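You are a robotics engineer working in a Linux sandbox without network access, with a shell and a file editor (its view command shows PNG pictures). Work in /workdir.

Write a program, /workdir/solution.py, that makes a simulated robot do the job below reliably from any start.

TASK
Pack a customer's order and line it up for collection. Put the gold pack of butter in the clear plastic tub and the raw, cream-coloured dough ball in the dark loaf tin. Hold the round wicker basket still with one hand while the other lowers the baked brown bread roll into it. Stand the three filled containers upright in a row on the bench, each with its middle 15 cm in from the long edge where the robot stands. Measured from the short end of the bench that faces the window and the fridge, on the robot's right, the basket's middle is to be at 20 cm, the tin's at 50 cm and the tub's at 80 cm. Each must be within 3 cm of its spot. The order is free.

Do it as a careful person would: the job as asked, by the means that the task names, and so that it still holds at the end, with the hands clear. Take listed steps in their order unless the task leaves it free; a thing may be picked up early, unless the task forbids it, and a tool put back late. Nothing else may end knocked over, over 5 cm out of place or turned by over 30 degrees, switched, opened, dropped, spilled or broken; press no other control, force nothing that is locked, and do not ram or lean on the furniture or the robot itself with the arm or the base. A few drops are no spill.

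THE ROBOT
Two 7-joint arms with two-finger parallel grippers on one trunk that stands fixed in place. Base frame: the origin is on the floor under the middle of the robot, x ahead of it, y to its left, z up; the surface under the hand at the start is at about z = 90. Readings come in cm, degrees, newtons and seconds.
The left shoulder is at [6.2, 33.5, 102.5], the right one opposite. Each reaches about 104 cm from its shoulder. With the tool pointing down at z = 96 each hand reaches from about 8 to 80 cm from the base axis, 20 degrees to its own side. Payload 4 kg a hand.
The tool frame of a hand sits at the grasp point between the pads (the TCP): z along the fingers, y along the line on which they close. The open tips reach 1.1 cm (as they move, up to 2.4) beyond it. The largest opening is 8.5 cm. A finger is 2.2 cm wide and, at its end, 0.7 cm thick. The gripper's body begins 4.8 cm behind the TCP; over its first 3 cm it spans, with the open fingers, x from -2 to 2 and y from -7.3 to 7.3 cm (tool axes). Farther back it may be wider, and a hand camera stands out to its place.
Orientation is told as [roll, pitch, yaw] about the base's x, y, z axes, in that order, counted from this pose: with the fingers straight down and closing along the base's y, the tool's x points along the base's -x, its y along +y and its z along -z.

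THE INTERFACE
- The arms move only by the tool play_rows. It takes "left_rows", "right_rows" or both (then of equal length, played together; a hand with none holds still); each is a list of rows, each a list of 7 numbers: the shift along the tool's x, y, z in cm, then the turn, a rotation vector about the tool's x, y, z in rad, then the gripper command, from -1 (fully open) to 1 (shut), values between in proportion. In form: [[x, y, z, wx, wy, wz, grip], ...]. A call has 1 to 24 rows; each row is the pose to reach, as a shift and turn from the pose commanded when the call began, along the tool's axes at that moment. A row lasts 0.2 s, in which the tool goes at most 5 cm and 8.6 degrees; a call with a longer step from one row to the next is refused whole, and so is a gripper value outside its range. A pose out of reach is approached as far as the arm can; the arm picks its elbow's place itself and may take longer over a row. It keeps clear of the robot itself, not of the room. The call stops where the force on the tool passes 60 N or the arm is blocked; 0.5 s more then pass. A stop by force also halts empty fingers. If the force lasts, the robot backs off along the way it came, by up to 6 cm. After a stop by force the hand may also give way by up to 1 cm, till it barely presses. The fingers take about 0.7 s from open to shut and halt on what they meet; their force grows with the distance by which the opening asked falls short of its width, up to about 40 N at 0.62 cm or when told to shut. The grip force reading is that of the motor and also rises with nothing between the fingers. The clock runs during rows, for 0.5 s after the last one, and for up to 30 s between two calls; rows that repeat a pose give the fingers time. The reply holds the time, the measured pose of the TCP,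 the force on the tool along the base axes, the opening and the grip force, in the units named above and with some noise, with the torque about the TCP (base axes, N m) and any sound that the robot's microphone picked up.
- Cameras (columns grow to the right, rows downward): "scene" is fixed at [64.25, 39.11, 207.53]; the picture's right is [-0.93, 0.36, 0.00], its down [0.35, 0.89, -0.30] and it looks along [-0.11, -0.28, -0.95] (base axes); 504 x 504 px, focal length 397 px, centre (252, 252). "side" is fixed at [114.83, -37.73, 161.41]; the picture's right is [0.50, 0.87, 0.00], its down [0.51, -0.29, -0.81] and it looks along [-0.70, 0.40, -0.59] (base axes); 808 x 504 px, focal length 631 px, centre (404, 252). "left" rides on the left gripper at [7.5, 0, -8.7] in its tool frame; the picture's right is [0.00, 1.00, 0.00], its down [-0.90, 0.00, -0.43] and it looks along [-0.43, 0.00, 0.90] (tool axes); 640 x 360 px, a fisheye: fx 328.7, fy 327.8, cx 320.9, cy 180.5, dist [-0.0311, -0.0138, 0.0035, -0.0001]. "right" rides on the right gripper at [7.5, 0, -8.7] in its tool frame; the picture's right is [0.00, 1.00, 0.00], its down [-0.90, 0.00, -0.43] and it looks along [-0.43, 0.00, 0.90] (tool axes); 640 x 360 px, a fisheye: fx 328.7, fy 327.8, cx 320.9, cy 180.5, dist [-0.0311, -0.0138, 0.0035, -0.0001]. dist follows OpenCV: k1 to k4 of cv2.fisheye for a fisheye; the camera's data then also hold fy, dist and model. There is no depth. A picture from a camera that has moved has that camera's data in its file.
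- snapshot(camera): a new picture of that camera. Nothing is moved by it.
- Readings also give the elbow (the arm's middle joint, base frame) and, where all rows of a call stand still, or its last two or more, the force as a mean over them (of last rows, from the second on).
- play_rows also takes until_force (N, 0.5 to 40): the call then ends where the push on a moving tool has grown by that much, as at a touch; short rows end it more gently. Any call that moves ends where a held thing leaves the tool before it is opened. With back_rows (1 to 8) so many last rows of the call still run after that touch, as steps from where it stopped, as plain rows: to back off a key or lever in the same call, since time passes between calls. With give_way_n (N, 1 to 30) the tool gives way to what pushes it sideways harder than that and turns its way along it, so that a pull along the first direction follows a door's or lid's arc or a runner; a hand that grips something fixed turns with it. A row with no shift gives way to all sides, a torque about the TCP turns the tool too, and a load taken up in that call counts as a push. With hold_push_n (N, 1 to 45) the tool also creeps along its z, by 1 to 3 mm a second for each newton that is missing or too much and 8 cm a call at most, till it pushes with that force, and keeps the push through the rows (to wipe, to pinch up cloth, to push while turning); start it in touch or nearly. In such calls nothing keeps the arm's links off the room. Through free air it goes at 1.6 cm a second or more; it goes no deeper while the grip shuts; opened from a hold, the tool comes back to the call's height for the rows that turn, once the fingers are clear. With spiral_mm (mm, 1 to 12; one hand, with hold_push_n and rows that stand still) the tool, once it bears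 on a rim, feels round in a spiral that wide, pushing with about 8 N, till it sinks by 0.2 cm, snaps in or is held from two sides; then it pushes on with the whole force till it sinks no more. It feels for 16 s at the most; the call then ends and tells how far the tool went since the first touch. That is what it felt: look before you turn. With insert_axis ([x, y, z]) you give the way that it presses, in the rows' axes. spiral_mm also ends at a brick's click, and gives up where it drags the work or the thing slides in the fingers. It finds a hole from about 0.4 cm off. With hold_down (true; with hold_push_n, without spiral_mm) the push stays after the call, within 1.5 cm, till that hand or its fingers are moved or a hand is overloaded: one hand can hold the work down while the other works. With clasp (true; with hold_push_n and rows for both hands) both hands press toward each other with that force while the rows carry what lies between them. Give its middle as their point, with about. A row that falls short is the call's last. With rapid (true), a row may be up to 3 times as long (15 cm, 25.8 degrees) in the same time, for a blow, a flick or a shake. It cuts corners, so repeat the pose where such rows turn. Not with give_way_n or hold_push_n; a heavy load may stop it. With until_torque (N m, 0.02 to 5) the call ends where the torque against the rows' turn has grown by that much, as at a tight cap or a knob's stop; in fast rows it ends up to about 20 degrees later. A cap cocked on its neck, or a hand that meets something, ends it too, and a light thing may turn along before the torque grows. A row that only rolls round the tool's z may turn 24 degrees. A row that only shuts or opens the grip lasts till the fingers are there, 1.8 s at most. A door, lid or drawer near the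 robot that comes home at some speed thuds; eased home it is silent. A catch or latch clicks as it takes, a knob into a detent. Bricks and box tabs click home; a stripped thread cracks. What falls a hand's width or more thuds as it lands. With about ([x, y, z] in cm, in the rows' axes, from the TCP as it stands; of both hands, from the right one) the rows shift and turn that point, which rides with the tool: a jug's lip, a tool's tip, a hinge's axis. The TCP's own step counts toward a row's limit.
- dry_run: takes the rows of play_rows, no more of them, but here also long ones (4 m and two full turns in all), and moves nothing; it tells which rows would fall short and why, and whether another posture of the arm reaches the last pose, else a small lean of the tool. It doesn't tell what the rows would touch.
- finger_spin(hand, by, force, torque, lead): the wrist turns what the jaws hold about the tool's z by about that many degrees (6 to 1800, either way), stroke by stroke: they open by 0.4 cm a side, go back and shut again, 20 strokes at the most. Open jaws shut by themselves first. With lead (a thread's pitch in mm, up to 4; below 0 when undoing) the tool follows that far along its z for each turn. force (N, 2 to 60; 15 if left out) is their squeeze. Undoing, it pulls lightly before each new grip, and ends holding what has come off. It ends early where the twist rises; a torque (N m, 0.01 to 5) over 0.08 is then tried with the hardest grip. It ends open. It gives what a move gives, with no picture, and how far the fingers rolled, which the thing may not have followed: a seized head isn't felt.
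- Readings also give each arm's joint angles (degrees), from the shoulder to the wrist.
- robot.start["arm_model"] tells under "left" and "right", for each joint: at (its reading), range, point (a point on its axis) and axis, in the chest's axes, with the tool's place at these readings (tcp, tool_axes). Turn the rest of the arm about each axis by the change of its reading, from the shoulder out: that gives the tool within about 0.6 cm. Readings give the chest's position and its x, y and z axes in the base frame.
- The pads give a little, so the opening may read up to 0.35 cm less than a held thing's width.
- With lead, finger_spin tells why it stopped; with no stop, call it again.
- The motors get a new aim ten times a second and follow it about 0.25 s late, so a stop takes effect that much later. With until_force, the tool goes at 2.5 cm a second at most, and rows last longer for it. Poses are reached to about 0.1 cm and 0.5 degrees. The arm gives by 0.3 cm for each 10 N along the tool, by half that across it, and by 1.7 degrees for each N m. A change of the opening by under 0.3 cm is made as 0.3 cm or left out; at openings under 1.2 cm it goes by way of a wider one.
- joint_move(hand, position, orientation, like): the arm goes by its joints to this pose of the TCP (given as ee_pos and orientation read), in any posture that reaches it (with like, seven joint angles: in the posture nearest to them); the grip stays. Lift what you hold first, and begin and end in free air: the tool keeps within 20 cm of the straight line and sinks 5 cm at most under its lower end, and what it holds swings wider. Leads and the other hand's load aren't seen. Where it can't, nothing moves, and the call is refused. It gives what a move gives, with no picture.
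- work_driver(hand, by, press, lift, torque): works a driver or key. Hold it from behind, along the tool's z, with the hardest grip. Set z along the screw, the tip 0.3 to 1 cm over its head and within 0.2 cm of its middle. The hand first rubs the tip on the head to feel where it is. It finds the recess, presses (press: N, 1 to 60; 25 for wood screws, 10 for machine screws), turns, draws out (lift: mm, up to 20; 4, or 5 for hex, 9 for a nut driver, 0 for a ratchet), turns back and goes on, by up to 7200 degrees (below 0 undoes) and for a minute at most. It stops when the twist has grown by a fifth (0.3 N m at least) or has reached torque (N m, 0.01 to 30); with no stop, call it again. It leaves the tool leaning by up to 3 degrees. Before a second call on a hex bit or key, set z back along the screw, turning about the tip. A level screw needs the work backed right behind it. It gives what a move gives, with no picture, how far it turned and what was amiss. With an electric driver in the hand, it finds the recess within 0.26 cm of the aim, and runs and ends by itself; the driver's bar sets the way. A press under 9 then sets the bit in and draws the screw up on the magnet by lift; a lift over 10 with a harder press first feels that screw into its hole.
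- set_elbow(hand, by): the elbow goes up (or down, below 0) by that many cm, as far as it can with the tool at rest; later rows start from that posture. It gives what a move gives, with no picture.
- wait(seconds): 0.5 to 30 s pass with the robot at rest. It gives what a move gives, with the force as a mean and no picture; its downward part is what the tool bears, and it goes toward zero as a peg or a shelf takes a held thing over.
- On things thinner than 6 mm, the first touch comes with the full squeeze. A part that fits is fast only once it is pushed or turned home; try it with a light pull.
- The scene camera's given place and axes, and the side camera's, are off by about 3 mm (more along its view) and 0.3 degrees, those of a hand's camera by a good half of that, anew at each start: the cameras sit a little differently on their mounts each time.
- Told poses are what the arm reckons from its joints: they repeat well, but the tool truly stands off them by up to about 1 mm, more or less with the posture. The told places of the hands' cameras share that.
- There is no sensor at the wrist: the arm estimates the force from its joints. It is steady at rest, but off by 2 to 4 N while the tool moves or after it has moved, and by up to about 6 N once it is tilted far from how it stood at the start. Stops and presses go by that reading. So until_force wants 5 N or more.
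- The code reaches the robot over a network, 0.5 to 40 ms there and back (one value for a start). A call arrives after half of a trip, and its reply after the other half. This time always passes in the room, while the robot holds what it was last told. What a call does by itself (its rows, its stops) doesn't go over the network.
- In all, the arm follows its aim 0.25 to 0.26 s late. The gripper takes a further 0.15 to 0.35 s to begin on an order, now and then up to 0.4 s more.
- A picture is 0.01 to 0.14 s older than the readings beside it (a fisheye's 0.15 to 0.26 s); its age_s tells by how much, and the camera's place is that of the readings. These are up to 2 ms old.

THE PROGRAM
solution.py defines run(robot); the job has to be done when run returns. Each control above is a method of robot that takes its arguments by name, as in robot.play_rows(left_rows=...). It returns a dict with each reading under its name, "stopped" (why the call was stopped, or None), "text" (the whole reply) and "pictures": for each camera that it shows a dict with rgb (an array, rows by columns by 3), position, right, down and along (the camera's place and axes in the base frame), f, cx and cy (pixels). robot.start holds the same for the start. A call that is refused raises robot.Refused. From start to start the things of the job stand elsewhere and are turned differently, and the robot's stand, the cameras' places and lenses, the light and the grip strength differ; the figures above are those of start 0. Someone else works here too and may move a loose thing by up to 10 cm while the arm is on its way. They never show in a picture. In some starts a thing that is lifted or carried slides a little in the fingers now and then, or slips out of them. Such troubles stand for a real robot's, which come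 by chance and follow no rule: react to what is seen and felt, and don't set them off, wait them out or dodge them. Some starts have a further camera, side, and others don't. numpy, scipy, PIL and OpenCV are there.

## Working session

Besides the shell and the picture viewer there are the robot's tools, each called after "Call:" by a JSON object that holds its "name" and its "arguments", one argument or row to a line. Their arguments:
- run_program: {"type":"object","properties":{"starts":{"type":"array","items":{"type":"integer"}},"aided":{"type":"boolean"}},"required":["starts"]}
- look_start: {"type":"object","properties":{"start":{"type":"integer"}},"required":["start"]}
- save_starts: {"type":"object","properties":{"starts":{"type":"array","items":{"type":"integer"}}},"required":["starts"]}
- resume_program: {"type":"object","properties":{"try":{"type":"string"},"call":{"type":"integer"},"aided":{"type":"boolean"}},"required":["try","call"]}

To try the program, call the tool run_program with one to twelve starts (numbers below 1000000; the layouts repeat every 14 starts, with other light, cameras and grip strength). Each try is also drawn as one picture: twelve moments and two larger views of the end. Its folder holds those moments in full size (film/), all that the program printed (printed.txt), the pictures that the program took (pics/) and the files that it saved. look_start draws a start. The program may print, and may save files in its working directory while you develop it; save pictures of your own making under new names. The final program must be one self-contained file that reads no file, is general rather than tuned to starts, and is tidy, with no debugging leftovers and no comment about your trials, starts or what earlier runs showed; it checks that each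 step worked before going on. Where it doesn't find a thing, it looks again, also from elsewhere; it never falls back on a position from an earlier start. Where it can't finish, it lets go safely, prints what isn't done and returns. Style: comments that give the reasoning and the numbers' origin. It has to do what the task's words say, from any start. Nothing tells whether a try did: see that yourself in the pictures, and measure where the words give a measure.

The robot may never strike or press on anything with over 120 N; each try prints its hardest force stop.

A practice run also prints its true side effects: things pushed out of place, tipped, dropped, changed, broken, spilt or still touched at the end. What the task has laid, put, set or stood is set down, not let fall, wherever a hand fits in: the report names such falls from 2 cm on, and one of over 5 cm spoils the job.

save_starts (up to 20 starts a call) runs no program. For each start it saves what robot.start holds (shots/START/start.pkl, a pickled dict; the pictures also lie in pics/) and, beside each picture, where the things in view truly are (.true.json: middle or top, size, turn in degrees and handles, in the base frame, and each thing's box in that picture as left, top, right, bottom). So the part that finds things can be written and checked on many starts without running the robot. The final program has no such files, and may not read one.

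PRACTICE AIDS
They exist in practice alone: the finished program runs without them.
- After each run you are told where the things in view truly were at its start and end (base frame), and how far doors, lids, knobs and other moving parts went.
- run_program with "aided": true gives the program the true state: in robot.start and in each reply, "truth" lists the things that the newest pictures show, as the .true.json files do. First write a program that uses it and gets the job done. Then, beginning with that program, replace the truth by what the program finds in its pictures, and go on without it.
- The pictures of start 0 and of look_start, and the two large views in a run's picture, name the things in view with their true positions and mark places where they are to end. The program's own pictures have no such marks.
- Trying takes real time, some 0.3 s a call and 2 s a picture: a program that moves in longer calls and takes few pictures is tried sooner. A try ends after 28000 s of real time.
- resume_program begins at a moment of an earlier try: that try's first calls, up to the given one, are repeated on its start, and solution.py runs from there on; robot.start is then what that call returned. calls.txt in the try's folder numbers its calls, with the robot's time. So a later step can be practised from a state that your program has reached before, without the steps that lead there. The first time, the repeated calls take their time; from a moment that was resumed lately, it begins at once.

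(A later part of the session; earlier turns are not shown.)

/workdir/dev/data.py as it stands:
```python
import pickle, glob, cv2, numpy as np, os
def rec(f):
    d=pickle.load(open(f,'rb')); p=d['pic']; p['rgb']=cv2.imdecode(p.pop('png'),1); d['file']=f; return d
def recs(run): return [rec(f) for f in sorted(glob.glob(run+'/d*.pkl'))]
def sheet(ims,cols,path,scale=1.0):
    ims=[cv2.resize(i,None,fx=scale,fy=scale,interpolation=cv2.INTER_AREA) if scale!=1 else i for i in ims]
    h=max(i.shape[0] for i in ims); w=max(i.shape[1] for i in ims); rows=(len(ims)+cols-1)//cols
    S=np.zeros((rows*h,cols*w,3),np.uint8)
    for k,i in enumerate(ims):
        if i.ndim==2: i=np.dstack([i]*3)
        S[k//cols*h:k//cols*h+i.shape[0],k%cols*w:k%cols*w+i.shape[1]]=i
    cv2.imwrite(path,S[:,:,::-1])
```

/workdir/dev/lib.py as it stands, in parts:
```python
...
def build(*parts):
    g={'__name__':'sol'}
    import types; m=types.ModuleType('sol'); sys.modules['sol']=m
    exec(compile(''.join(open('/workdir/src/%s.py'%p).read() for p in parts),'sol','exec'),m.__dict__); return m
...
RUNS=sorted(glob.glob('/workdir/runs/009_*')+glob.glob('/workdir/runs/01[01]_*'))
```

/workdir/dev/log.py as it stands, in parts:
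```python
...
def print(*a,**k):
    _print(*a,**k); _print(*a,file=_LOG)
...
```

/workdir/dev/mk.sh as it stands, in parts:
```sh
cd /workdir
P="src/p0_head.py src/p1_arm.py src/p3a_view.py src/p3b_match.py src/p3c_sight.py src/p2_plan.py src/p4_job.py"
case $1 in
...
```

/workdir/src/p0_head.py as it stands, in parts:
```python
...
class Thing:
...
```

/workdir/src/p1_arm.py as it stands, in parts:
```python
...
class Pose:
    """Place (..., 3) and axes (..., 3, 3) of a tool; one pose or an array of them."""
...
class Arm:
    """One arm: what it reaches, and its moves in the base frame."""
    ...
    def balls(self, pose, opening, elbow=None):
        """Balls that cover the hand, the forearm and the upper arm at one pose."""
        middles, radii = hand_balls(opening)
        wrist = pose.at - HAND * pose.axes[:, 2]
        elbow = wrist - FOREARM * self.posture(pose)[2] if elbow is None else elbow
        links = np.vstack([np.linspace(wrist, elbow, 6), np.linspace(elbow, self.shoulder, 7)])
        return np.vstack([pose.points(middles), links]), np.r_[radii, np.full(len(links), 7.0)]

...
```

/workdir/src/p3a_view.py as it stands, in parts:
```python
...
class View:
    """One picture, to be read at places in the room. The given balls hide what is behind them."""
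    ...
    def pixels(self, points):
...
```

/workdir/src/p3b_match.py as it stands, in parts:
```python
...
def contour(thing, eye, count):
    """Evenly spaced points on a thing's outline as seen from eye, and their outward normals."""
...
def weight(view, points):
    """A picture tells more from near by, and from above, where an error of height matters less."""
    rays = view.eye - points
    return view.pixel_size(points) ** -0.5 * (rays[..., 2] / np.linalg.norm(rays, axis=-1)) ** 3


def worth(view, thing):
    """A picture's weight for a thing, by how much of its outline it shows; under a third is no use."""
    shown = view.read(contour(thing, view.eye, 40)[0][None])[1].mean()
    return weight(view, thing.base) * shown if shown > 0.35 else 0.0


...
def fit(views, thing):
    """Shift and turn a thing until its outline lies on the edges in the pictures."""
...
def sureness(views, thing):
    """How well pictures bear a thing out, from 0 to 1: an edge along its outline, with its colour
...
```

```bash
cd /workdir && ls runs/012_start60 | head -30; grep -v "^  \." runs/012_start60/log.txt | head -150; cat dev/ov.py; cat dev/lib.py | head -80
```

```text
calls.txt
d001.pkl
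d002.pkl
d003.pkl
d004.pkl
d005.pkl
d006.pkl
d007.pkl
d008.pkl
d009.pkl
d010.pkl
d011.pkl
d012.pkl
d013.pkl
d014.pkl
d015.pkl
d016.pkl
d017.pkl
d018.pkl
d019.pkl
d020.pkl
d021.pkl
d022.pkl
d023.pkl
d024.pkl
d025.pkl
d026.pkl
d027.pkl
d028.pkl
d029.pkl
  look ['001le']
  look ['002le']
  look ['003ri']
  look ['004ri']
  look ['005sc', '006si', '007le', '008ri']
    tin ok 54.8 -1.2 y0 d0.0 sure 0.58 ['005sc', '003ri', '001le', '004ri', '006si'] 0.9s
    basket ok 57.8 -24.9 y0 d0.0 sure 0.56 ['005sc', '004ri', '003ri', '006si', '008ri'] 0.5s
    tub ok 66.0 25.7 y176 d0.0 sure 0.51 ['005sc', '006si', '002le', '001le', '007le'] 1.2s
    butter ok 45.4 34.7 y136 d0.0 sure 0.53 ['002le', '007le', '001le', '005sc', '006si'] 1.0s
    roll ok 36.2 -39.7 y0 d0.0 sure 0.61 ['004ri', '008ri', '003ri', '005sc', '006si'] 0.8s
    dough ok 78.0 -13.6 y135 d0.0 sure 0.64 ['005sc', '006si', '003ri', '004ri', '002le'] 1.2s
    tin ok 54.8 -1.2 y0 d0.0 sure 0.55 ['005sc', '003ri', '001le', '004ri', '006si'] 1.0s
    basket ok 57.8 -24.9 y0 d0.0 sure 0.44 ['005sc', '004ri', '003ri', '006si', '008ri'] 0.1s
    tub ok 66.0 25.7 y176 d0.0 sure 0.56 ['005sc', '006si', '002le', '001le', '007le'] 0.9s
    butter ok 45.4 34.7 y136 d0.0 sure 0.47 ['002le', '007le', '001le', '005sc', '006si'] 0.7s
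    roll ok 36.2 -39.7 y0 d0.0 sure 0.60 ['004ri', '008ri', '003ri', '005sc', '006si'] 0.7s
    dough ok 78.0 -13.6 y135 d0.0 sure 0.71 ['005sc', '006si', '003ri', '004ri', '002le'] 0.3s
STEP r roll>basket (36 -40 y-300 l24)>(58 -25 y-260 l24) m9.2 hold(54 -18 y210 l15)
  look ['009le', '010sc']
    basket ok 57.4 -24.9 y0 d0.3 sure 0.65 ['009le', '005sc', '004ri', '003ri', '010sc'] 0.2s
  look ['011le', '012sc']
    tin ok 54.7 -1.4 y-1 d0.2 sure 0.66 ['012sc', '005sc', '003ri', '001le', '004ri'] 0.1s
    basket ok 57.4 -24.9 y0 d0.0 sure 0.57 ['009le', '005sc', '011le', '004ri', '003ri'] 0.3s
    tub ok 65.9 25.7 y176 d0.1 sure 0.57 ['012sc', '005sc', '006si', '002le', '001le'] 0.5s
    butter ok 45.4 34.7 y136 d0.0 sure 0.46 ['002le', '007le', '001le', '012sc', '005sc'] 0.2s
    roll ok 35.3 -41.0 y0 d1.6 sure 0.68 ['012sc'] MOVED 0.1s
    dough ok 78.0 -13.6 y140 d0.0 sure 0.74 ['012sc', '005sc', '006si', '003ri', '004ri'] 0.2s
  look ['013ri', '014sc']
    roll ok 36.0 -39.8 y0 d1.3 sure 0.68 ['013ri', '014sc', '012sc'] MOVED 0.2s
  look ['015ri', '016sc']
    tin ok 54.6 -1.5 y-1 d0.1 sure 0.67 ['012sc', '005sc', '016sc', '003ri', '001le'] 0.1s
    basket ok 57.4 -24.9 y0 d0.0 sure 0.55 ['009le', '005sc', '011le', '004ri', '003ri'] 0.1s
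    tub ok 65.8 25.6 y176 d0.1 sure 0.57 ['016sc', '012sc', '005sc', '006si', '002le'] 0.4s
    butter ok 45.4 34.7 y136 d0.0 sure 0.46 ['002le', '007le', '001le', '016sc', '012sc'] 0.2s
    roll ok 36.0 -39.8 y0 d0.0 sure 0.64 ['013ri', '015ri', '016sc', '014sc', '012sc'] 0.1s
    dough ok 78.0 -13.6 y142 d0.0 sure 0.74 ['016sc', '012sc', '005sc', '006si', '003ri'] 0.1s
  look ['017ri', '018sc']
    basket ok 57.2 -25.2 y0 d0.3 sure 0.67 ['017ri', '018sc'] 0.1s
    roll ok 57.4 -25.2 y40 d0.2 sure 0.41 ['017ri', '018sc'] 0.1s
  look ['019sc', '020si', '021le', '022ri']
    tin ok 54.4 -1.6 y-1 d0.2 sure 0.55 ['012sc', '019sc', '005sc', '016sc', '003ri'] 0.8s
    basket ok 56.8 -25.6 y0 d0.6 sure 0.70 ['017ri', '019sc', '020si', '018sc', '022ri'] 0.1s
    tub ok 65.8 25.6 y176 d0.0 sure 0.56 ['016sc', '012sc', '019sc', '005sc', '020si'] 0.9s
    butter ok 45.5 34.8 y137 d0.1 sure 0.45 ['002le', '007le', '021le', '001le', '016sc'] 0.7s
    roll ok 57.2 -25.2 y40 d0.5 sure 0.49 ['017ri', '019sc', '018sc', '022ri', '020si'] 0.2s
    dough ok 78.0 -13.6 y155 d0.0 sure 0.71 ['016sc', '012sc', '019sc', '005sc', '020si'] 0.2s
STEP r basket (50 -31 y-230 l15)>(38 -40 y-230 l15) m7.0
  look ['023ri', '024sc']
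    basket ok 57.1 -25.2 y0 d0.5 sure 0.72 ['023ri', '017ri', '024sc', '019sc', '020si'] 0.1s
  look ['025ri', '026sc']
    tin ok 54.3 -1.8 y-0 d0.2 sure 0.67 ['012sc', '026sc', '019sc', '005sc', '016sc'] 0.1s
    basket ok 57.2 -25.2 y0 d0.1 sure 0.73 ['023ri', '017ri', '024sc', '019sc', '025ri'] 0.1s
    tub ok 65.8 25.6 y176 d0.0 sure 0.56 ['016sc', '012sc', '026sc', '019sc', '005sc'] 0.3s
    butter ok 45.5 34.8 y137 d0.0 sure 0.42 ['002le', '007le', '021le', '001le', '016sc'] 0.2s
    roll ok 57.4 -25.2 y40 d0.4 sure 0.52 ['025ri', '017ri', '026sc', '019sc', '018sc'] 0.2s
    dough ok 78.0 -13.7 y150 d0.1 sure 0.69 ['016sc', '012sc', '026sc', '019sc', '005sc'] 0.2s
  look ['027ri', '028sc']
    basket ok 45.6 -35.5 y0 d1.0 sure 0.69 ['027ri', '028sc'] 0.1s
  look ['029sc', '030si', '031le', '032ri']
    tin ok 54.3 -1.8 y-0 d0.0 sure 0.55 ['026sc', '019sc', '005sc', '029sc', '012sc'] 1.1s
    basket ok 45.6 -35.4 y0 d0.1 sure 0.70 ['027ri', '032ri', '028sc', '029sc', '030si'] 0.4s
    tub ok 65.8 25.6 y176 d0.0 sure 0.56 ['016sc', '012sc', '026sc', '019sc', '005sc'] 0.8s
    butter ok 45.5 34.8 y137 d0.0 sure 0.45 ['002le', '007le', '031le', '021le', '001le'] 0.8s
    roll ok 45.7 -35.2 y40 d0.3 sure 0.49 ['032ri', '029sc', '030si'] 0.2s
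    dough ok 78.0 -13.7 y150 d0.0 sure 0.71 ['016sc', '012sc', '026sc', '019sc', '005sc'] 0.3s
STEP l tin (54 4 y180 l22)>(45 1 y180 l22) m8.4
  look ['033le', '034sc']
    tin ok 54.3 -1.8 y-0 d0.0 sure 0.50 ['026sc', '019sc', '005sc', '029sc', '012sc'] 0.1s
  look ['035le', '036sc']
    tin ok 54.3 -1.8 y-0 d0.0 sure 0.50 ['026sc', '019sc', '005sc', '029sc', '012sc'] 0.1s
    basket ok 45.6 -35.4 y0 d0.0 sure 0.75 ['027ri', '032ri', '028sc', '036sc', '029sc'] 0.1s
    tub ok 65.8 25.6 y176 d0.0 sure 0.59 ['016sc', '012sc', '026sc', '019sc', '005sc'] 0.5s
    butter ok 45.5 34.8 y137 d0.0 sure 0.35 ['002le', '007le', '021le', '031le', '001le'] 0.2s
    roll ok 45.7 -35.2 y40 d0.0 sure 0.54 ['032ri', '036sc', '029sc', '030si'] 0.1s
    dough ok 78.0 -13.7 y150 d0.0 sure 0.74 ['016sc', '012sc', '026sc', '036sc', '019sc'] 0.2s
  look ['037le', '038sc']
    tin ok 45.3 -5.1 y-0 d0.4 sure 0.51 ['038sc', '037le'] 0.3s
  look ['039sc', '040si', '041le', '042ri']
    tin ok 45.5 -5.3 y-0 d0.3 sure 0.48 ['039sc', '038sc', '037le', '042ri', '040si'] 0.9s
    basket ok 45.6 -35.3 y0 d0.1 sure 0.71 ['027ri', '032ri', '042ri', '036sc', '028sc'] 0.1s
    tub ok 65.8 25.6 y176 d0.0 sure 0.57 ['016sc', '012sc', '026sc', '039sc', '019sc'] 1.0s
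    butter ok 45.5 34.9 y137 d0.0 sure 0.44 ['002le', '007le', '041le', '021le', '031le'] 2.4s
    roll ok 45.7 -35.2 y40 d0.1 sure 0.49 ['032ri', '042ri', '036sc', '039sc', '029sc'] 0.2s
    dough ok 78.0 -13.7 y150 d0.0 sure 0.71 ['016sc', '012sc', '036sc', '026sc', '039sc'] 0.3s
STEP r dough>tin (78 -14 y-30 l24)>(45 -5 y-90 l16) m4.5
  look ['043ri', '044sc']
    tin ok 45.4 -5.3 y-0 d0.1 sure 0.43 ['043ri', '039sc', '038sc', '037le', '044sc'] 0.5s
  look ['045ri', '046sc']
    dough ok 78.0 -13.7 y150 d0.0 sure 0.53 ['016sc', '012sc', '026sc', '036sc', '039sc'] 0.5s
  look ['047ri', '048sc']
    tin ok 45.4 -5.3 y-0 d0.0 sure 0.59 ['043ri', '039sc', '038sc', '037le', '048sc'] 0.1s
    basket UNSEEN 45.6 -35.3 y0 d0.0 sure 0.00 ['027ri', '032ri', '042ri', '036sc', '028sc'] 0.0s
    tub ok 65.8 25.6 y176 d0.0 sure 0.57 ['016sc', '012sc', '026sc', '039sc', '019sc'] 0.5s
    butter ok 45.5 34.9 y137 d0.0 sure 0.40 ['002le', '007le', '041le', '021le', '031le'] 0.2s
    roll UNSEEN 45.7 -35.2 y40 d0.0 sure 0.00 ['032ri', '042ri', '036sc', '039sc', '029sc'] 0.0s
    dough ok 78.0 -13.7 y150 d0.0 sure 0.00 ['016sc', '012sc', '036sc', '026sc', '039sc'] 0.4s
Trying anew: the hand met something on its way to the dough.
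  look ['049sc', '050si', '051le', '052ri']
    tin ok 45.4 -5.3 y-0 d0.0 sure 0.48 ['043ri', '049sc', '039sc', '038sc', '037le'] 0.7s
    basket ok 45.6 -35.3 y0 d0.0 sure 0.70 ['027ri', '032ri', '042ri', '052ri', '049sc'] 0.1s
    tub ok 65.8 25.6 y176 d0.0 sure 0.57 ['016sc', '012sc', '049sc', '026sc', '039sc'] 1.0s
    butter ok 45.5 34.9 y137 d0.0 sure 0.43 ['002le', '007le', '041le', '051le', '021le'] 2.8s
    roll ok 45.7 -35.2 y40 d0.0 sure 0.49 ['032ri', '042ri', '052ri', '049sc', '036sc'] 0.2s
    dough ok 78.0 -13.7 y150 d0.0 sure 0.71 ['016sc', '012sc', '049sc', '026sc', '036sc'] 0.2s
STEP r dough>tin (78 -14 y-210 l24)>(45 -5 y-270 l16) m4.5
  look ['053ri', '054sc']
    tin ok 45.6 -5.3 y0 d0.2 sure 0.44 ['053ri', '043ri', '049sc', '039sc', '038sc'] 0.6s
  look ['055ri', '056sc']
    dough ok 78.4 -13.3 y158 d0.6 sure 0.37 ['055ri', '049sc', '016sc', '012sc', '036sc'] 0.5s
  look ['057ri', '058sc']
    tin ok 45.6 -5.3 y0 d0.0 sure 0.58 ['053ri', '043ri', '049sc', '039sc', '038sc'] 0.1s
    basket UNSEEN 45.6 -35.3 y0 d0.0 sure 0.00 ['027ri', '032ri', '042ri', '052ri', '049sc'] 0.0s
    tub ok 65.8 25.6 y176 d0.0 sure 0.57 ['049sc', '016sc', '012sc', '058sc', '026sc'] 0.4s
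    butter ok 45.5 34.9 y137 d0.0 sure 0.40 ['002le', '007le', '041le', '051le', '021le'] 0.2s
    roll UNSEEN 45.7 -35.2 y40 d0.0 sure 0.00 ['032ri', '042ri', '052ri', '049sc', '036sc'] 0.0s
    dough ok 78.4 -13.2 y156 d0.1 sure 0.66 ['057ri', '055ri', '016sc', '049sc', '012sc'] 0.2s
  look ['059ri', '060sc']
    tin ok 45.8 -5.2 y0 d0.2 sure 0.44 ['053ri', '059ri', '043ri', '049sc', '039sc'] 0.4s
  look ['061ri', '062sc']
    tin ok 45.8 -5.2 y0 d0.1 sure 0.45 ['061ri', '062sc'] 0.3s
    dough ok 46.2 -4.9 y92 d0.4 sure 0.50 ['061ri', '062sc'] 0.1s
  look ['063sc', '064si', '065le', '066ri']
    tin ok 45.7 -5.2 y0 d0.1 sure 0.48 ['061ri', '063sc', '066ri', '062sc', '064si'] 0.9s
    basket ok 45.6 -35.1 y0 d0.2 sure 0.65 ['027ri', '032ri', '042ri', '052ri', '066ri'] 0.1s
    tub ok 65.8 25.6 y176 d0.0 sure 0.57 ['058sc', '016sc', '049sc', '012sc', '026sc'] 0.9s
    butter ok 45.5 34.9 y137 d0.0 sure 0.43 ['002le', '007le', '041le', '051le', '065le'] 0.8s
    roll ok 45.7 -35.2 y40 d0.2 sure 0.50 ['032ri', '042ri', '052ri', '066ri', '049sc'] 0.2s
    dough ok 45.7 -5.2 y94 d0.4 sure 0.84 ['061ri', '063sc', '062sc', '064si', '066ri'] 0.3s
STEP l butter>tub (46 35 y317 l0)>(66 26 y266 l0) m5.8
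  look ['067le', '068sc']
    tub ok 65.9 25.7 y176 d0.1 sure 0.39 ['067le', '016sc', '049sc', '058sc', '012sc'] 0.6s
  look ['069le', '070sc']
    butter ok 45.5 34.9 y136 d0.0 sure 0.41 ['069le', '002le', '007le', '041le', '065le'] 1.6s
  look ['071le', '072sc']
    tin ok 45.7 -5.3 y-0 d0.1 sure 0.62 ['061ri', '072sc', '063sc', '066ri', '062sc'] 0.1s
    basket ok 45.6 -35.1 y0 d0.0 sure 0.57 ['027ri', '032ri', '042ri', '052ri', '066ri'] 0.1s
    tub ok 65.9 25.7 y176 d0.0 sure 0.56 ['067le', '058sc', '016sc', '049sc', '012sc'] 0.5s
    butter ok 45.5 34.9 y133 d0.1 sure 0.44 ['071le', '069le', '002le', '007le', '041le'] 1.6s
    roll ok 45.7 -35.2 y40 d0.0 sure 0.55 ['032ri', '042ri', '052ri', '066ri', '049sc'] 0.1s
    dough ok 45.4 -5.3 y92 d0.3 sure 0.90 ['061ri', '072sc', '063sc', '064si', '066ri'] 0.1s
  look ['073le', '074sc']
    tub ok 65.9 25.8 y176 d0.1 sure 0.52 ['067le', '073le', '058sc', '016sc', '049sc'] 0.6s
  look ['075le', '076sc']
    tub ok 66.0 25.9 y175 d0.1 sure 0.46 ['075le', '076sc'] 0.5s
    butter ok 65.7 25.9 y85 d0.3 sure 0.48 ['075le'] 0.1s
  look ['077sc', '078si', '079le', '080ri']
    tin ok 45.7 -5.3 y-0 d0.0 sure 0.48 ['061ri', '072sc', '063sc', '077sc', '080ri'] 0.8s
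    basket ok 45.6 -35.1 y0 d0.0 sure 0.65 ['027ri', '032ri', '042ri', '052ri', '066ri'] 0.1s
    tub ok 65.9 25.8 y176 d0.1 sure 0.56 ['075le', '077sc', '078si', '076sc'] 0.9s
    butter ok 65.6 25.5 y85 d0.3 sure 0.47 ['075le', '077sc', '078si'] 0.2s
from ev import *
def overlay(d,ts,cols=((0,255,0),(255,0,0)),z=1.0):
    v,T,held=view_of(d); im=cv2.resize(d['pic']['rgb'],None,fx=z,fy=z,interpolation=cv2.INTER_CUBIC)
    for t,c in zip(ts,cols):
        for u in v.pixels(S.contour(t,v.eye,80)[0]): cv2.circle(im,tuple(np.round((u+.5)*z-.5).astype(int).clip(-999,9999).tolist()),1,c,-1)
    return im
if __name__=='__main__':
    ims=[]
    for a in sys.argv[1:]:
        name,f=a.split(':')
        d=rec('/workdir/runs/'+f+'.pkl'); v,T,_=view_of(d,name); m=S.fit([v],T[name]); ims.append(overlay(d,[T[name],m]))
    sheet(ims,3,'/workdir/tmp/a.png')
import sys, os; sys.path.insert(0,'/workdir/dev')
from data import *
import json, time
def build(*parts):
    g={'__name__':'sol'}
    import types; m=types.ModuleType('sol'); sys.modules['sol']=m
    exec(compile(''.join(open('/workdir/src/%s.py'%p).read() for p in parts),'sol','exec'),m.__dict__); return m
N={'butter pack':'butter','dough tub':'tub','dough ball':'dough','loaf tin':'tin','proving basket':'basket','bread roll':'roll'}
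def true_things(S,L):
    T={}
    for t in L:
        if t['name'] in N:
            n=N[t['name']]; yaw=t.get('yaw',0)
            if n=='dough':
                c=np.array(t['corners']); a,b=c[0]-c[2],c[1]-c[3]; v=a if np.linalg.norm(a)>np.linalg.norm(b) else b; yaw=np.degrees(np.arctan2(v[1],v[0]))
            z0={'butter':2.0,'tub':5.0,'dough':2.1,'tin':3.5,'basket':3.2,'roll':2.3}[n]
            T[n]=S.Thing(n,t['centre'][0],t['centre'][1],float(yaw),t['centre'][2]-z0)
    return T
RUNS=sorted(glob.glob('/workdir/runs/009_*')+glob.glob('/workdir/runs/01[01]_*'))
```

```bash
cd /workdir && cat dev/ev.py dev/data.py; cd dev && python3 ov.py dough:012_start60/d045 dough:012_start60/d047 dough:012_start60/d055 dough:012_start60/d057 tin:012_start60/d033 tin:012_start60/d035
```

```text
from lib import *
from dataclasses import replace
S=build('p0_head','p1_arm','p3a_view','p3b_match')
class FakeRobot:
    start=pickle.load(open('/workdir/shots/0/start.pkl','rb'))
ARMS={n:S.Arm(FakeRobot,n) for n in('left','right')}
def balls(d):
    B=[ARMS[n].balls(S.Pose(a[0],a[1]),a[2],np.array(a[3])) for n,a in d['arms'].items()]
    return np.vstack([b[0] for b in B]),np.concatenate([b[1] for b in B])
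def view_of(d,name=None):
    T=true_things(S,d['truth']); B=balls(d); held=False
    for k in('butter','dough','roll'):
        if k in T and k!=name and T[k].foot>91.5 and d['cam'] in d['arms'] and np.linalg.norm(T[k].base-d['arms'][d['cam']][0])<6:
            B=np.vstack([B[0],T[k].hull(),T[k].base+[0,0,2.5]]),np.r_[B[1],np.full(len(T[k].hull()),.6),2.6]; held=True
    return S.View(d['pic'],B),T,held
def cases(name):
    out=[]
    for run in RUNS:
        for d in recs(run):
            if d['tag']=='inspect' and d['name']==name and not(run.endswith('start6') and int(d['file'][-7:-4])>42):
                v,T,held=view_of(d,name)
                if name in T:
                    t=T[name]
                    if name=='dough' and t.foot<90.3: t=replace(t,yaw=-24.)
                    d['pic']['rgb']=None; out.append((v,t,d['file'][14:],held,d))
    return out
def errors(C,name,seed=0,show=None):
    rng=np.random.default_rng(seed); E=[]
    for v,t,f,held,d in C:
        g=replace(t,x=t.x+rng.uniform(-.9,.9),y=t.y+rng.uniform(-.9,.9),yaw=t.yaw+rng.uniform(-3,3))
        m=S.fit([v],g); o=m.thing; a=d['arms'][d['cam']][1]; e=o.base-t.base; to=(t.base-v.eye); to=to[:2]/to[2]
        E.append([e[0],e[1],o.yaw-t.yaw if S.LOOKS[name].period else 0,e@a[:,0],e@a[:,1],e[:2]@to/max(to@to,.05),m.sure,m.seen,m.tones[0]])
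        if show and np.hypot(*e[:2])>show: print('  ',f,held,np.round(E[-1],2))
    return np.array(E)
np.set_printoptions(linewidth=200,suppress=True,precision=2)
if __name__=='__main__':
    for name in sys.argv[1:]:
        C=cases(name)
        if name in S.SOFT: C=[c for c in C if c[1].foot<90.3]
        t=time.time(); E=errors(C,name,show=.75); print(name,len(E),'%.3f s'%((time.time()-t)/len(E)),'x y yaw tx ty h sure seen col\n  mean',E.mean(0),'\n  sd  ',E.std(0),'\n  min ',E.min(0),'\n  max ',E.max(0))
import pickle, glob, cv2, numpy as np, os
def rec(f):
    d=pickle.load(open(f,'rb')); p=d['pic']; p['rgb']=cv2.imdecode(p.pop('png'),1); d['file']=f; return d
def recs(run): return [rec(f) for f in sorted(glob.glob(run+'/d*.pkl'))]
def sheet(ims,cols,path,scale=1.0):
    ims=[cv2.resize(i,None,fx=scale,fy=scale,interpolation=cv2.INTER_AREA) if scale!=1 else i for i in ims]
    h=max(i.shape[0] for i in ims); w=max(i.shape[1] for i in ims); rows=(len(ims)+cols-1)//cols
    S=np.zeros((rows*h,cols*w,3),np.uint8)
    for k,i in enumerate(ims):
        if i.ndim==2: i=np.dstack([i]*3)
        S[k//cols*h:k//cols*h+i.shape[0],k%cols*w:k%cols*w+i.shape[1]]=i
    cv2.imwrite(path,S[:,:,::-1])Traceback (most recent call last):
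  File "/workdir/dev/ov.py", line 11, in <module>
    d=rec('/workdir/runs/'+f+'.pkl'); v,T,_=view_of(d,name); m=S.fit([v],T[name]); ims.append(overlay(d,[T[name],m]))
                                            ~~~~~~~^^^^^^^^
  File "/workdir/dev/ev.py", line 11, in view_of
    T=true_things(S,d['truth']); B=balls(d); held=False
                    ~^^^^^^^^^
KeyError: 'truth'
```

View /workdir/tmp/a.png

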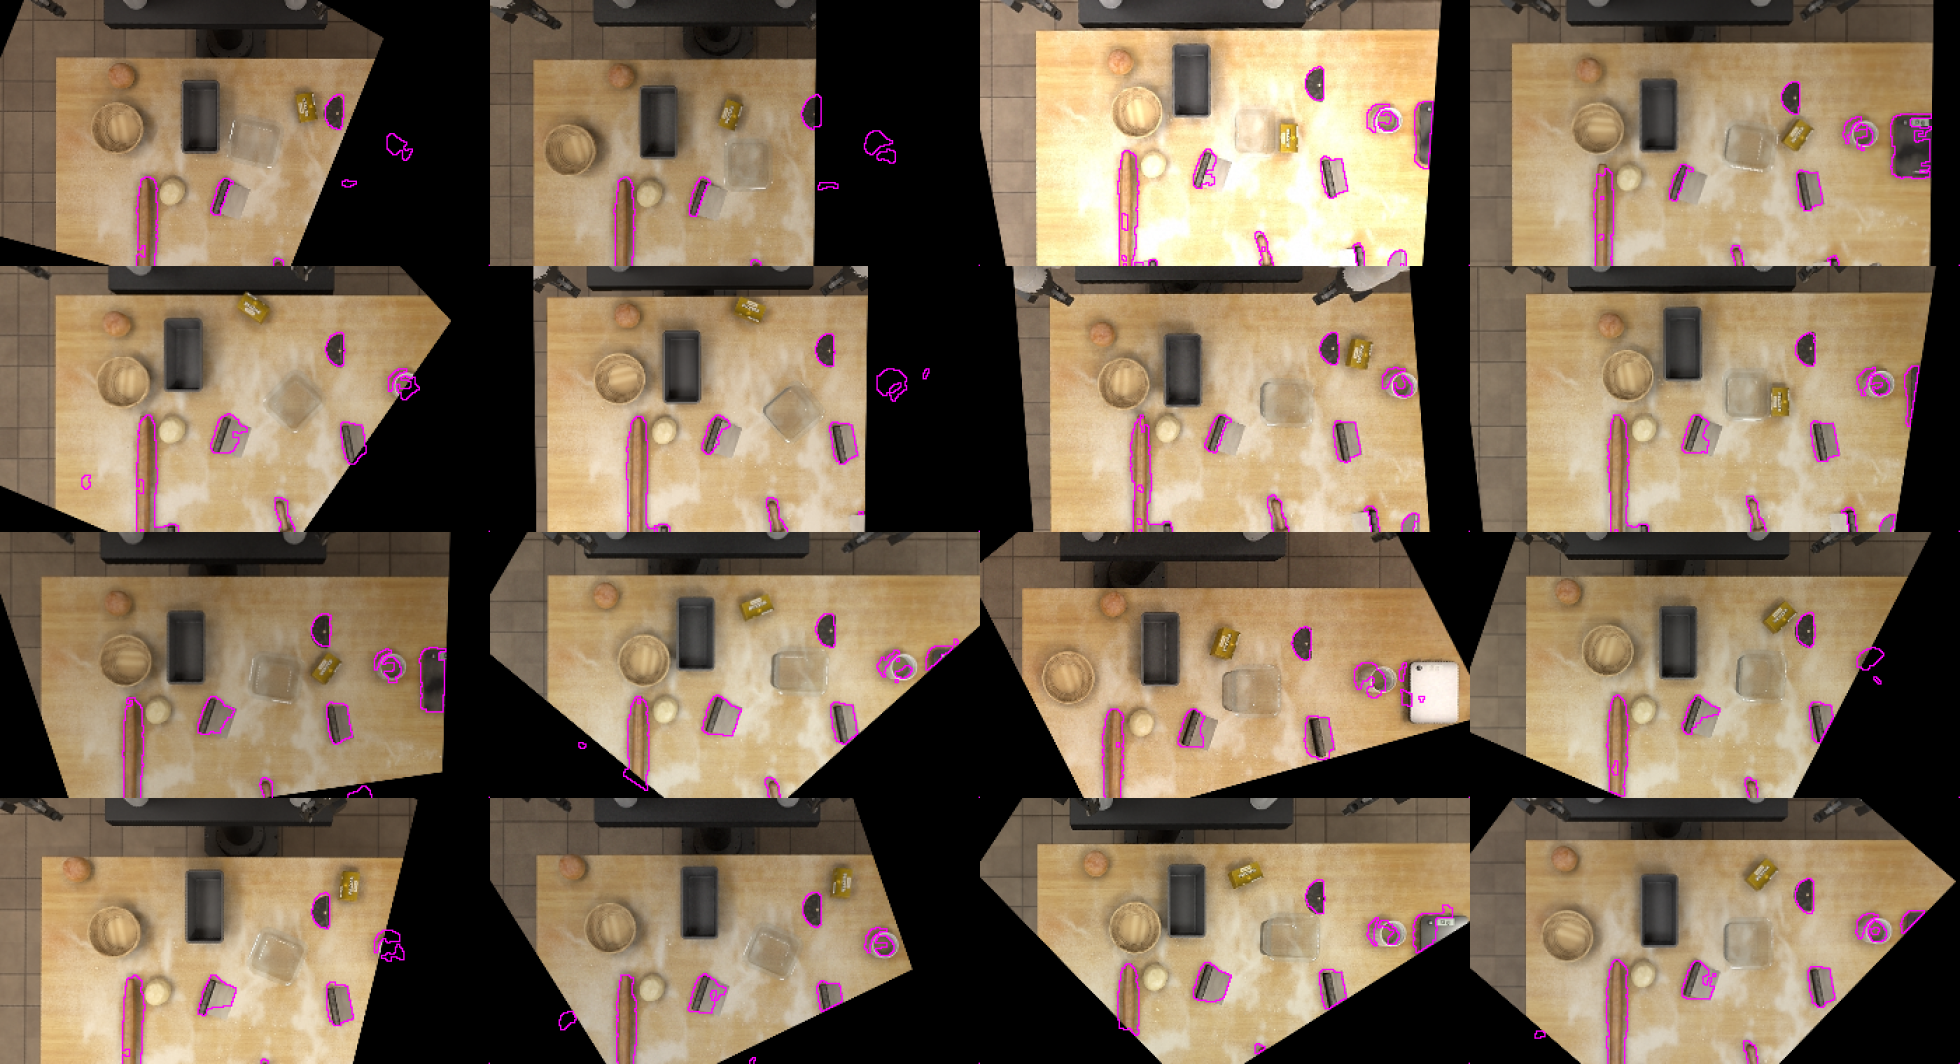

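```bash
cd /workdir/dev && cat > ow.py <<'EOF'
"""overlay for unaided recordings: ow.py run name:NNN ... (green believed, red fit on this view)"""
from lib import *
from dataclasses import replace
S=build('p0_head','p1_arm','p3a_view','p3b_match','p3c_sight')
class FakeRobot:
    start=pickle.load(open('/workdir/shots/0/start.pkl','rb'))
ARMS={n:S.Arm(FakeRobot,n) for n in('left','right')}
np.set_printoptions(linewidth=200,suppress=True,precision=2)
def load(run,n):
    d=rec('%s/d%03d.pkl'%(run,n)); B=[ARMS[k].balls(S.Pose(a[0],a[1]),a[2],np.array(a[3])) for k,a in d['arms'].items()]
    if d['load'] is not None: L=d['load']; B.append((np.vstack([L,L.mean(0)]),np.r_[np.full(len(L),.6),2.6]))
    v=S.View(d['pic'],[np.concatenate(p) for p in zip(*B)]); T={k:S.Thing(k,*t) for k,t in d['things'].items()}
    v.screens=[T[k] for k in S.OPAQUE if k in T]; v.tag='%03d%s'%(n,d['cam'][:2])
    return d,v,T
def draw(d,v,ts,cols=((0,255,0),(255,0,0),(0,0,255)),crop=None):
    im=d['pic']['rgb'].copy(); im[v.layers[...,3]<.5]//=2; z=1
    if crop is not None:
        z=3; im=cv2.resize(im,None,fx=z,fy=z,interpolation=cv2.INTER_CUBIC)
    for t,c in zip(ts,cols):
        for u in v.pixels(S.contour(t,v.eye,80)[0]): cv2.circle(im,tuple(np.round((u+.5)*z-.5).astype(int).clip(-999,9999).tolist()),1,c,-1)
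    if crop is not None:
        u=(v.pixels(crop.base+[0,0,3])*z).astype(int); im=cv2.copyMakeBorder(im,400,400,400,400,0)[u[1]+220:u[1]+580,u[0]+80:u[0]+720]
    return np.ascontiguousarray(im)
if __name__=='__main__':
    run=glob.glob('/workdir/runs/*'+sys.argv[1])[-1]; ims=[]
    for a in sys.argv[2:]:
        name,n=a.split(':'); d,v,T=load(run,int(n)); ts=[]
        if name in T:
            t=T[name]; m=S.fit([v],t); ts=[t,m]
            print(v.tag,name,'belief %.1f %.1f y%.0f fit %.1f %.1f y%.0f'%(t.x,t.y,t.yaw,m.x,m.y,m.yaw),'worth %.2f weight %.2f sure %.2f'%(S.worth(v,t),S.weight(v,t.base),S.sureness([v],m)),'eye',v.eye)
        im=draw(d,v,ts,crop=ts[0] if ts and d['cam'] in('scene','side') else None); cv2.putText(im,v.tag+' '+name,(5,20),0,.6,(255,255,0),2); ims.append(im)
    sheet(ims,3,'/workdir/tmp/a.png')
EOF
python3 ow.py 012_start60 dough:45 dough:47 dough:55 dough:57 tin:33 tin:35 roll:12 roll:11 roll:10
```

```text
045ri dough belief 78.0 -13.7 y150 fit 78.8 -13.0 y156 worth 1.69 weight 1.69 sure 0.59 eye [ 63.6   -5.51 110.88]
047ri dough belief 78.0 -13.7 y150 fit 78.7 -13.1 y154 worth 1.44 weight 1.44 sure 0.55 eye [ 66.88  -7.25 102.39]
055ri dough belief 78.0 -13.7 y150 fit 78.4 -13.0 y153 worth 3.41 weight 3.41 sure 0.00 eye [ 75.51 -12.2  117.14]
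057ri dough belief 78.4 -13.3 y158 fit 78.4 -13.1 y154 worth 4.20 weight 4.20 sure 0.66 eye [ 79.18 -13.68 108.51]
033le tin belief 54.3 -1.8 y-0 fit 55.0 -0.9 y-0 worth 1.37 weight 2.03 sure 0.62 eye [ 61.97  12.38 116.53]
035le tin belief 54.3 -1.8 y-0 fit 55.0 -0.9 y-0 worth 1.30 weight 2.07 sure 0.63 eye [ 61.82   9.74 110.25]
012sc roll belief 36.2 -39.7 y0 fit 35.3 -41.1 y0 worth 0.73 weight 1.17 sure 0.65 eye [ 77.31  16.15 200.62]
011le roll belief 36.2 -39.7 y0 fit 37.0 -39.2 y0 worth 0.00 weight 0.32 sure 0.00 eye [ 57.8  -10.46 110.05]
010sc roll belief 36.2 -39.7 y0 fit 35.2 -41.0 y0 worth 0.73 weight 1.17 sure 0.64 eye [ 77.31  16.15 200.62]
```

View /workdir/tmp/a.png

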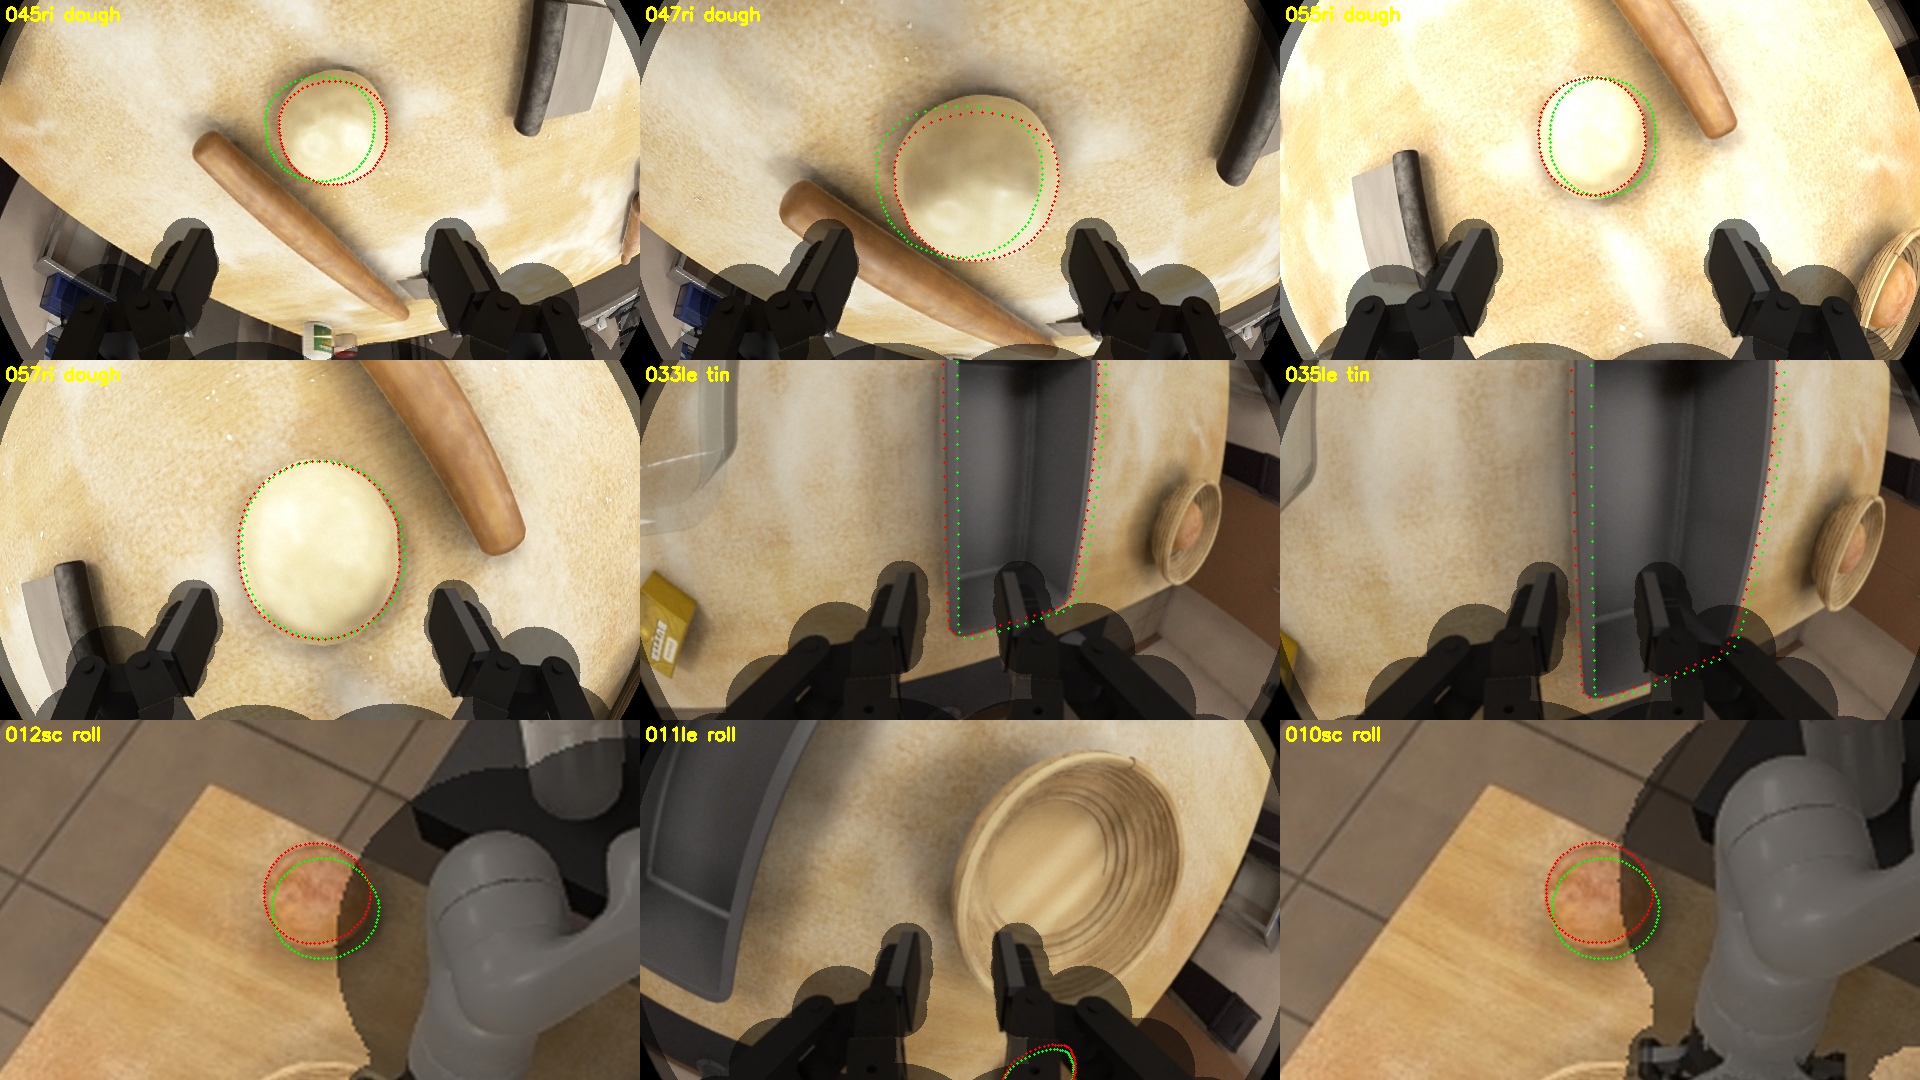

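```bash
cd /workdir && cp -r src tmp/src_v1 && cat dev/b2.py && cat dev/off.py && python3 - <<'EOF'
import sys; sys.path.insert(0,'dev')
from lib import *
R=recs(RUNS[3]); print(RUNS); print([(d['tag'],d['name'],d['cam']) for d in R])
EOF
ls runs/012_start60 | grep -v "^d0\|^d1"
```

```text
from ev import *
ims=[]
for run in RUNS:
    R=recs(run); k=[i for i,d in enumerate(R) if d['tag']=='update'][0]; ds=R[:k+1]
    V=[view_of(d)[0] for d in ds]; T=true_things(S,ds[-1]['truth']); t=time.time()
    b=S.find_bench(V); t1=time.time(); c=ds[0]['bench']
    print(run[14:],b.corner[:2],np.round(b.corner-c,2)[:2],b.yaw,'spot err',[round(b.spot(n).apart(S.Bench(np.round(c),0.).spot(n)),2) for n in S.CONTENT],'%.1fs'%(t1-t))
    C=S.Clutter(); C.update(V,T.values(),b)
    v=V[-1]; im=cv2.remap(ds[-1]['pic']['rgb'],v.pixels(C.points).astype(np.float32),None,cv2.INTER_LINEAR)
    m=C.distances(.2)(C.points)<0; e=m&~cv2.erode(m.astype(np.uint8),np.ones((3,3),np.uint8)).astype(bool); im[e]=(255,0,255); ims.append(im[30:,30:])
sheet(ims[3:],4,'/workdir/tmp/a.png',1.4)
# offline: first survey from recordings, then the whole plan
from lib import *
import types
from dataclasses import replace
S=build('p0_head','p1_arm','p3a_view','p3b_match','p3c_sight','p2_plan','p4_job')
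import ev; ev.S=S
def desc(st):
    f=lambda a,p:'(%.0f %.0f y%.0f l%.0f)'%(p.at[0],p.at[1],a.yaw_and_lean(p)[0],np.degrees(np.linalg.norm(a.yaw_and_lean(p)[1])))
    return '%s %s%s'%(st.arm.name[0],st.thing.name,'>'+st.into.name if st.into else '')
def job(run):
    R=recs(run); k=[i for i,d in enumerate(R) if d['tag']=='update'][0]; ds=R[:k+1]
    V=[ev.view_of(d)[0] for d in ds]; T=true_things(S,ds[-1]['truth'])
    J=S.Job(types.SimpleNamespace(start=ev.FakeRobot.start)); s=J.sight; t=time.time()
    s.bench=S.find_bench(V); s.take_in(V); s.take_in(V[4:])
    out='%s %.0fs '%(run[14:],time.time()-t)+' '.join('%s%s %.1f/%.0f'%(n[:3],s.things[n].stance,s.things[n].apart(T[n]),S.wrap(s.things[n].yaw-T[n].yaw,180)*(n in('tub','tin','butter'))) if n in s.sighted else n+' MISSING' for n in S.LOOKS)+'\n    '
    t=time.time()
    for _ in range(12):
        st=J.next_step()
        if not st: break
        out+=desc(st)+('' if J.standard==S.STANDARDS[0] else str(J.standard))+', '; s.expect(st.goal)
    return out+str(J.undone())+' %.0fs'%(time.time()-t)
if __name__=='__main__':
    import multiprocessing as mp
    cv2.setNumThreads(1)
    for o in mp.Pool(2).imap(job,RUNS): print(o,flush=True)
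['/workdir/runs/009_start1', '/workdir/runs/010_start12', '/workdir/runs/010_start13', '/workdir/runs/010_start2', '/workdir/runs/010_start7', '/workdir/runs/010_start8', '/workdir/runs/010_start9', '/workdir/runs/011_start10', '/workdir/runs/011_start11', '/workdir/runs/011_start14', '/workdir/runs/011_start22', '/workdir/runs/011_start23', '/workdir/runs/011_start3', '/workdir/runs/011_start35', '/workdir/runs/011_start4', '/workdir/runs/011_start47', '/workdir/runs/011_start5', '/workdir/runs/011_start59', '/workdir/runs/011_start6']
[('survey', None, 'left'), ('survey', None, 'left'), ('survey', None, 'right'), ('survey', None, 'right'), ('update', None, 'scene'), ('inspect', 'basket', 'left'), ('inspect', 'basket', 'left'), ('inspect', 'roll', 'right'), ('inspect', 'roll', 'right'), ('held', 'roll', 'right'), ('inspect', 'roll', 'right'), ('update', None, 'scene'), ('inspect', 'basket', 'right'), ('inspect', 'basket', 'right'), ('inspect', 'basket', 'right'), ('update', None, 'scene'), ('inspect', 'tin', 'right'), ('inspect', 'tin', 'right'), ('inspect', 'tin', 'right'), ('update', None, 'scene'), ('inspect', 'tin', 'right'), ('inspect', 'dough', 'right'), ('inspect', 'dough', 'right'), ('held', 'dough', 'right'), ('inspect', 'tin', 'right'), ('inspect', 'dough', 'right'), ('update', None, 'scene'), ('inspect', 'tub', 'left'), ('inspect', 'butter', 'left'), ('inspect', 'butter', 'left'), ('held', 'butter', 'left'), ('inspect', 'tub', 'left'), ('inspect', 'butter', 'left'), ('update', None, 'scene'), ('inspect', 'tub', 'left'), ('inspect', 'tub', 'left'), ('inspect', 'tub', 'left'), ('update', None, 'scene')]
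calls.txt
film
film.png
log.txt
pics
printed.txt
solution.py
```

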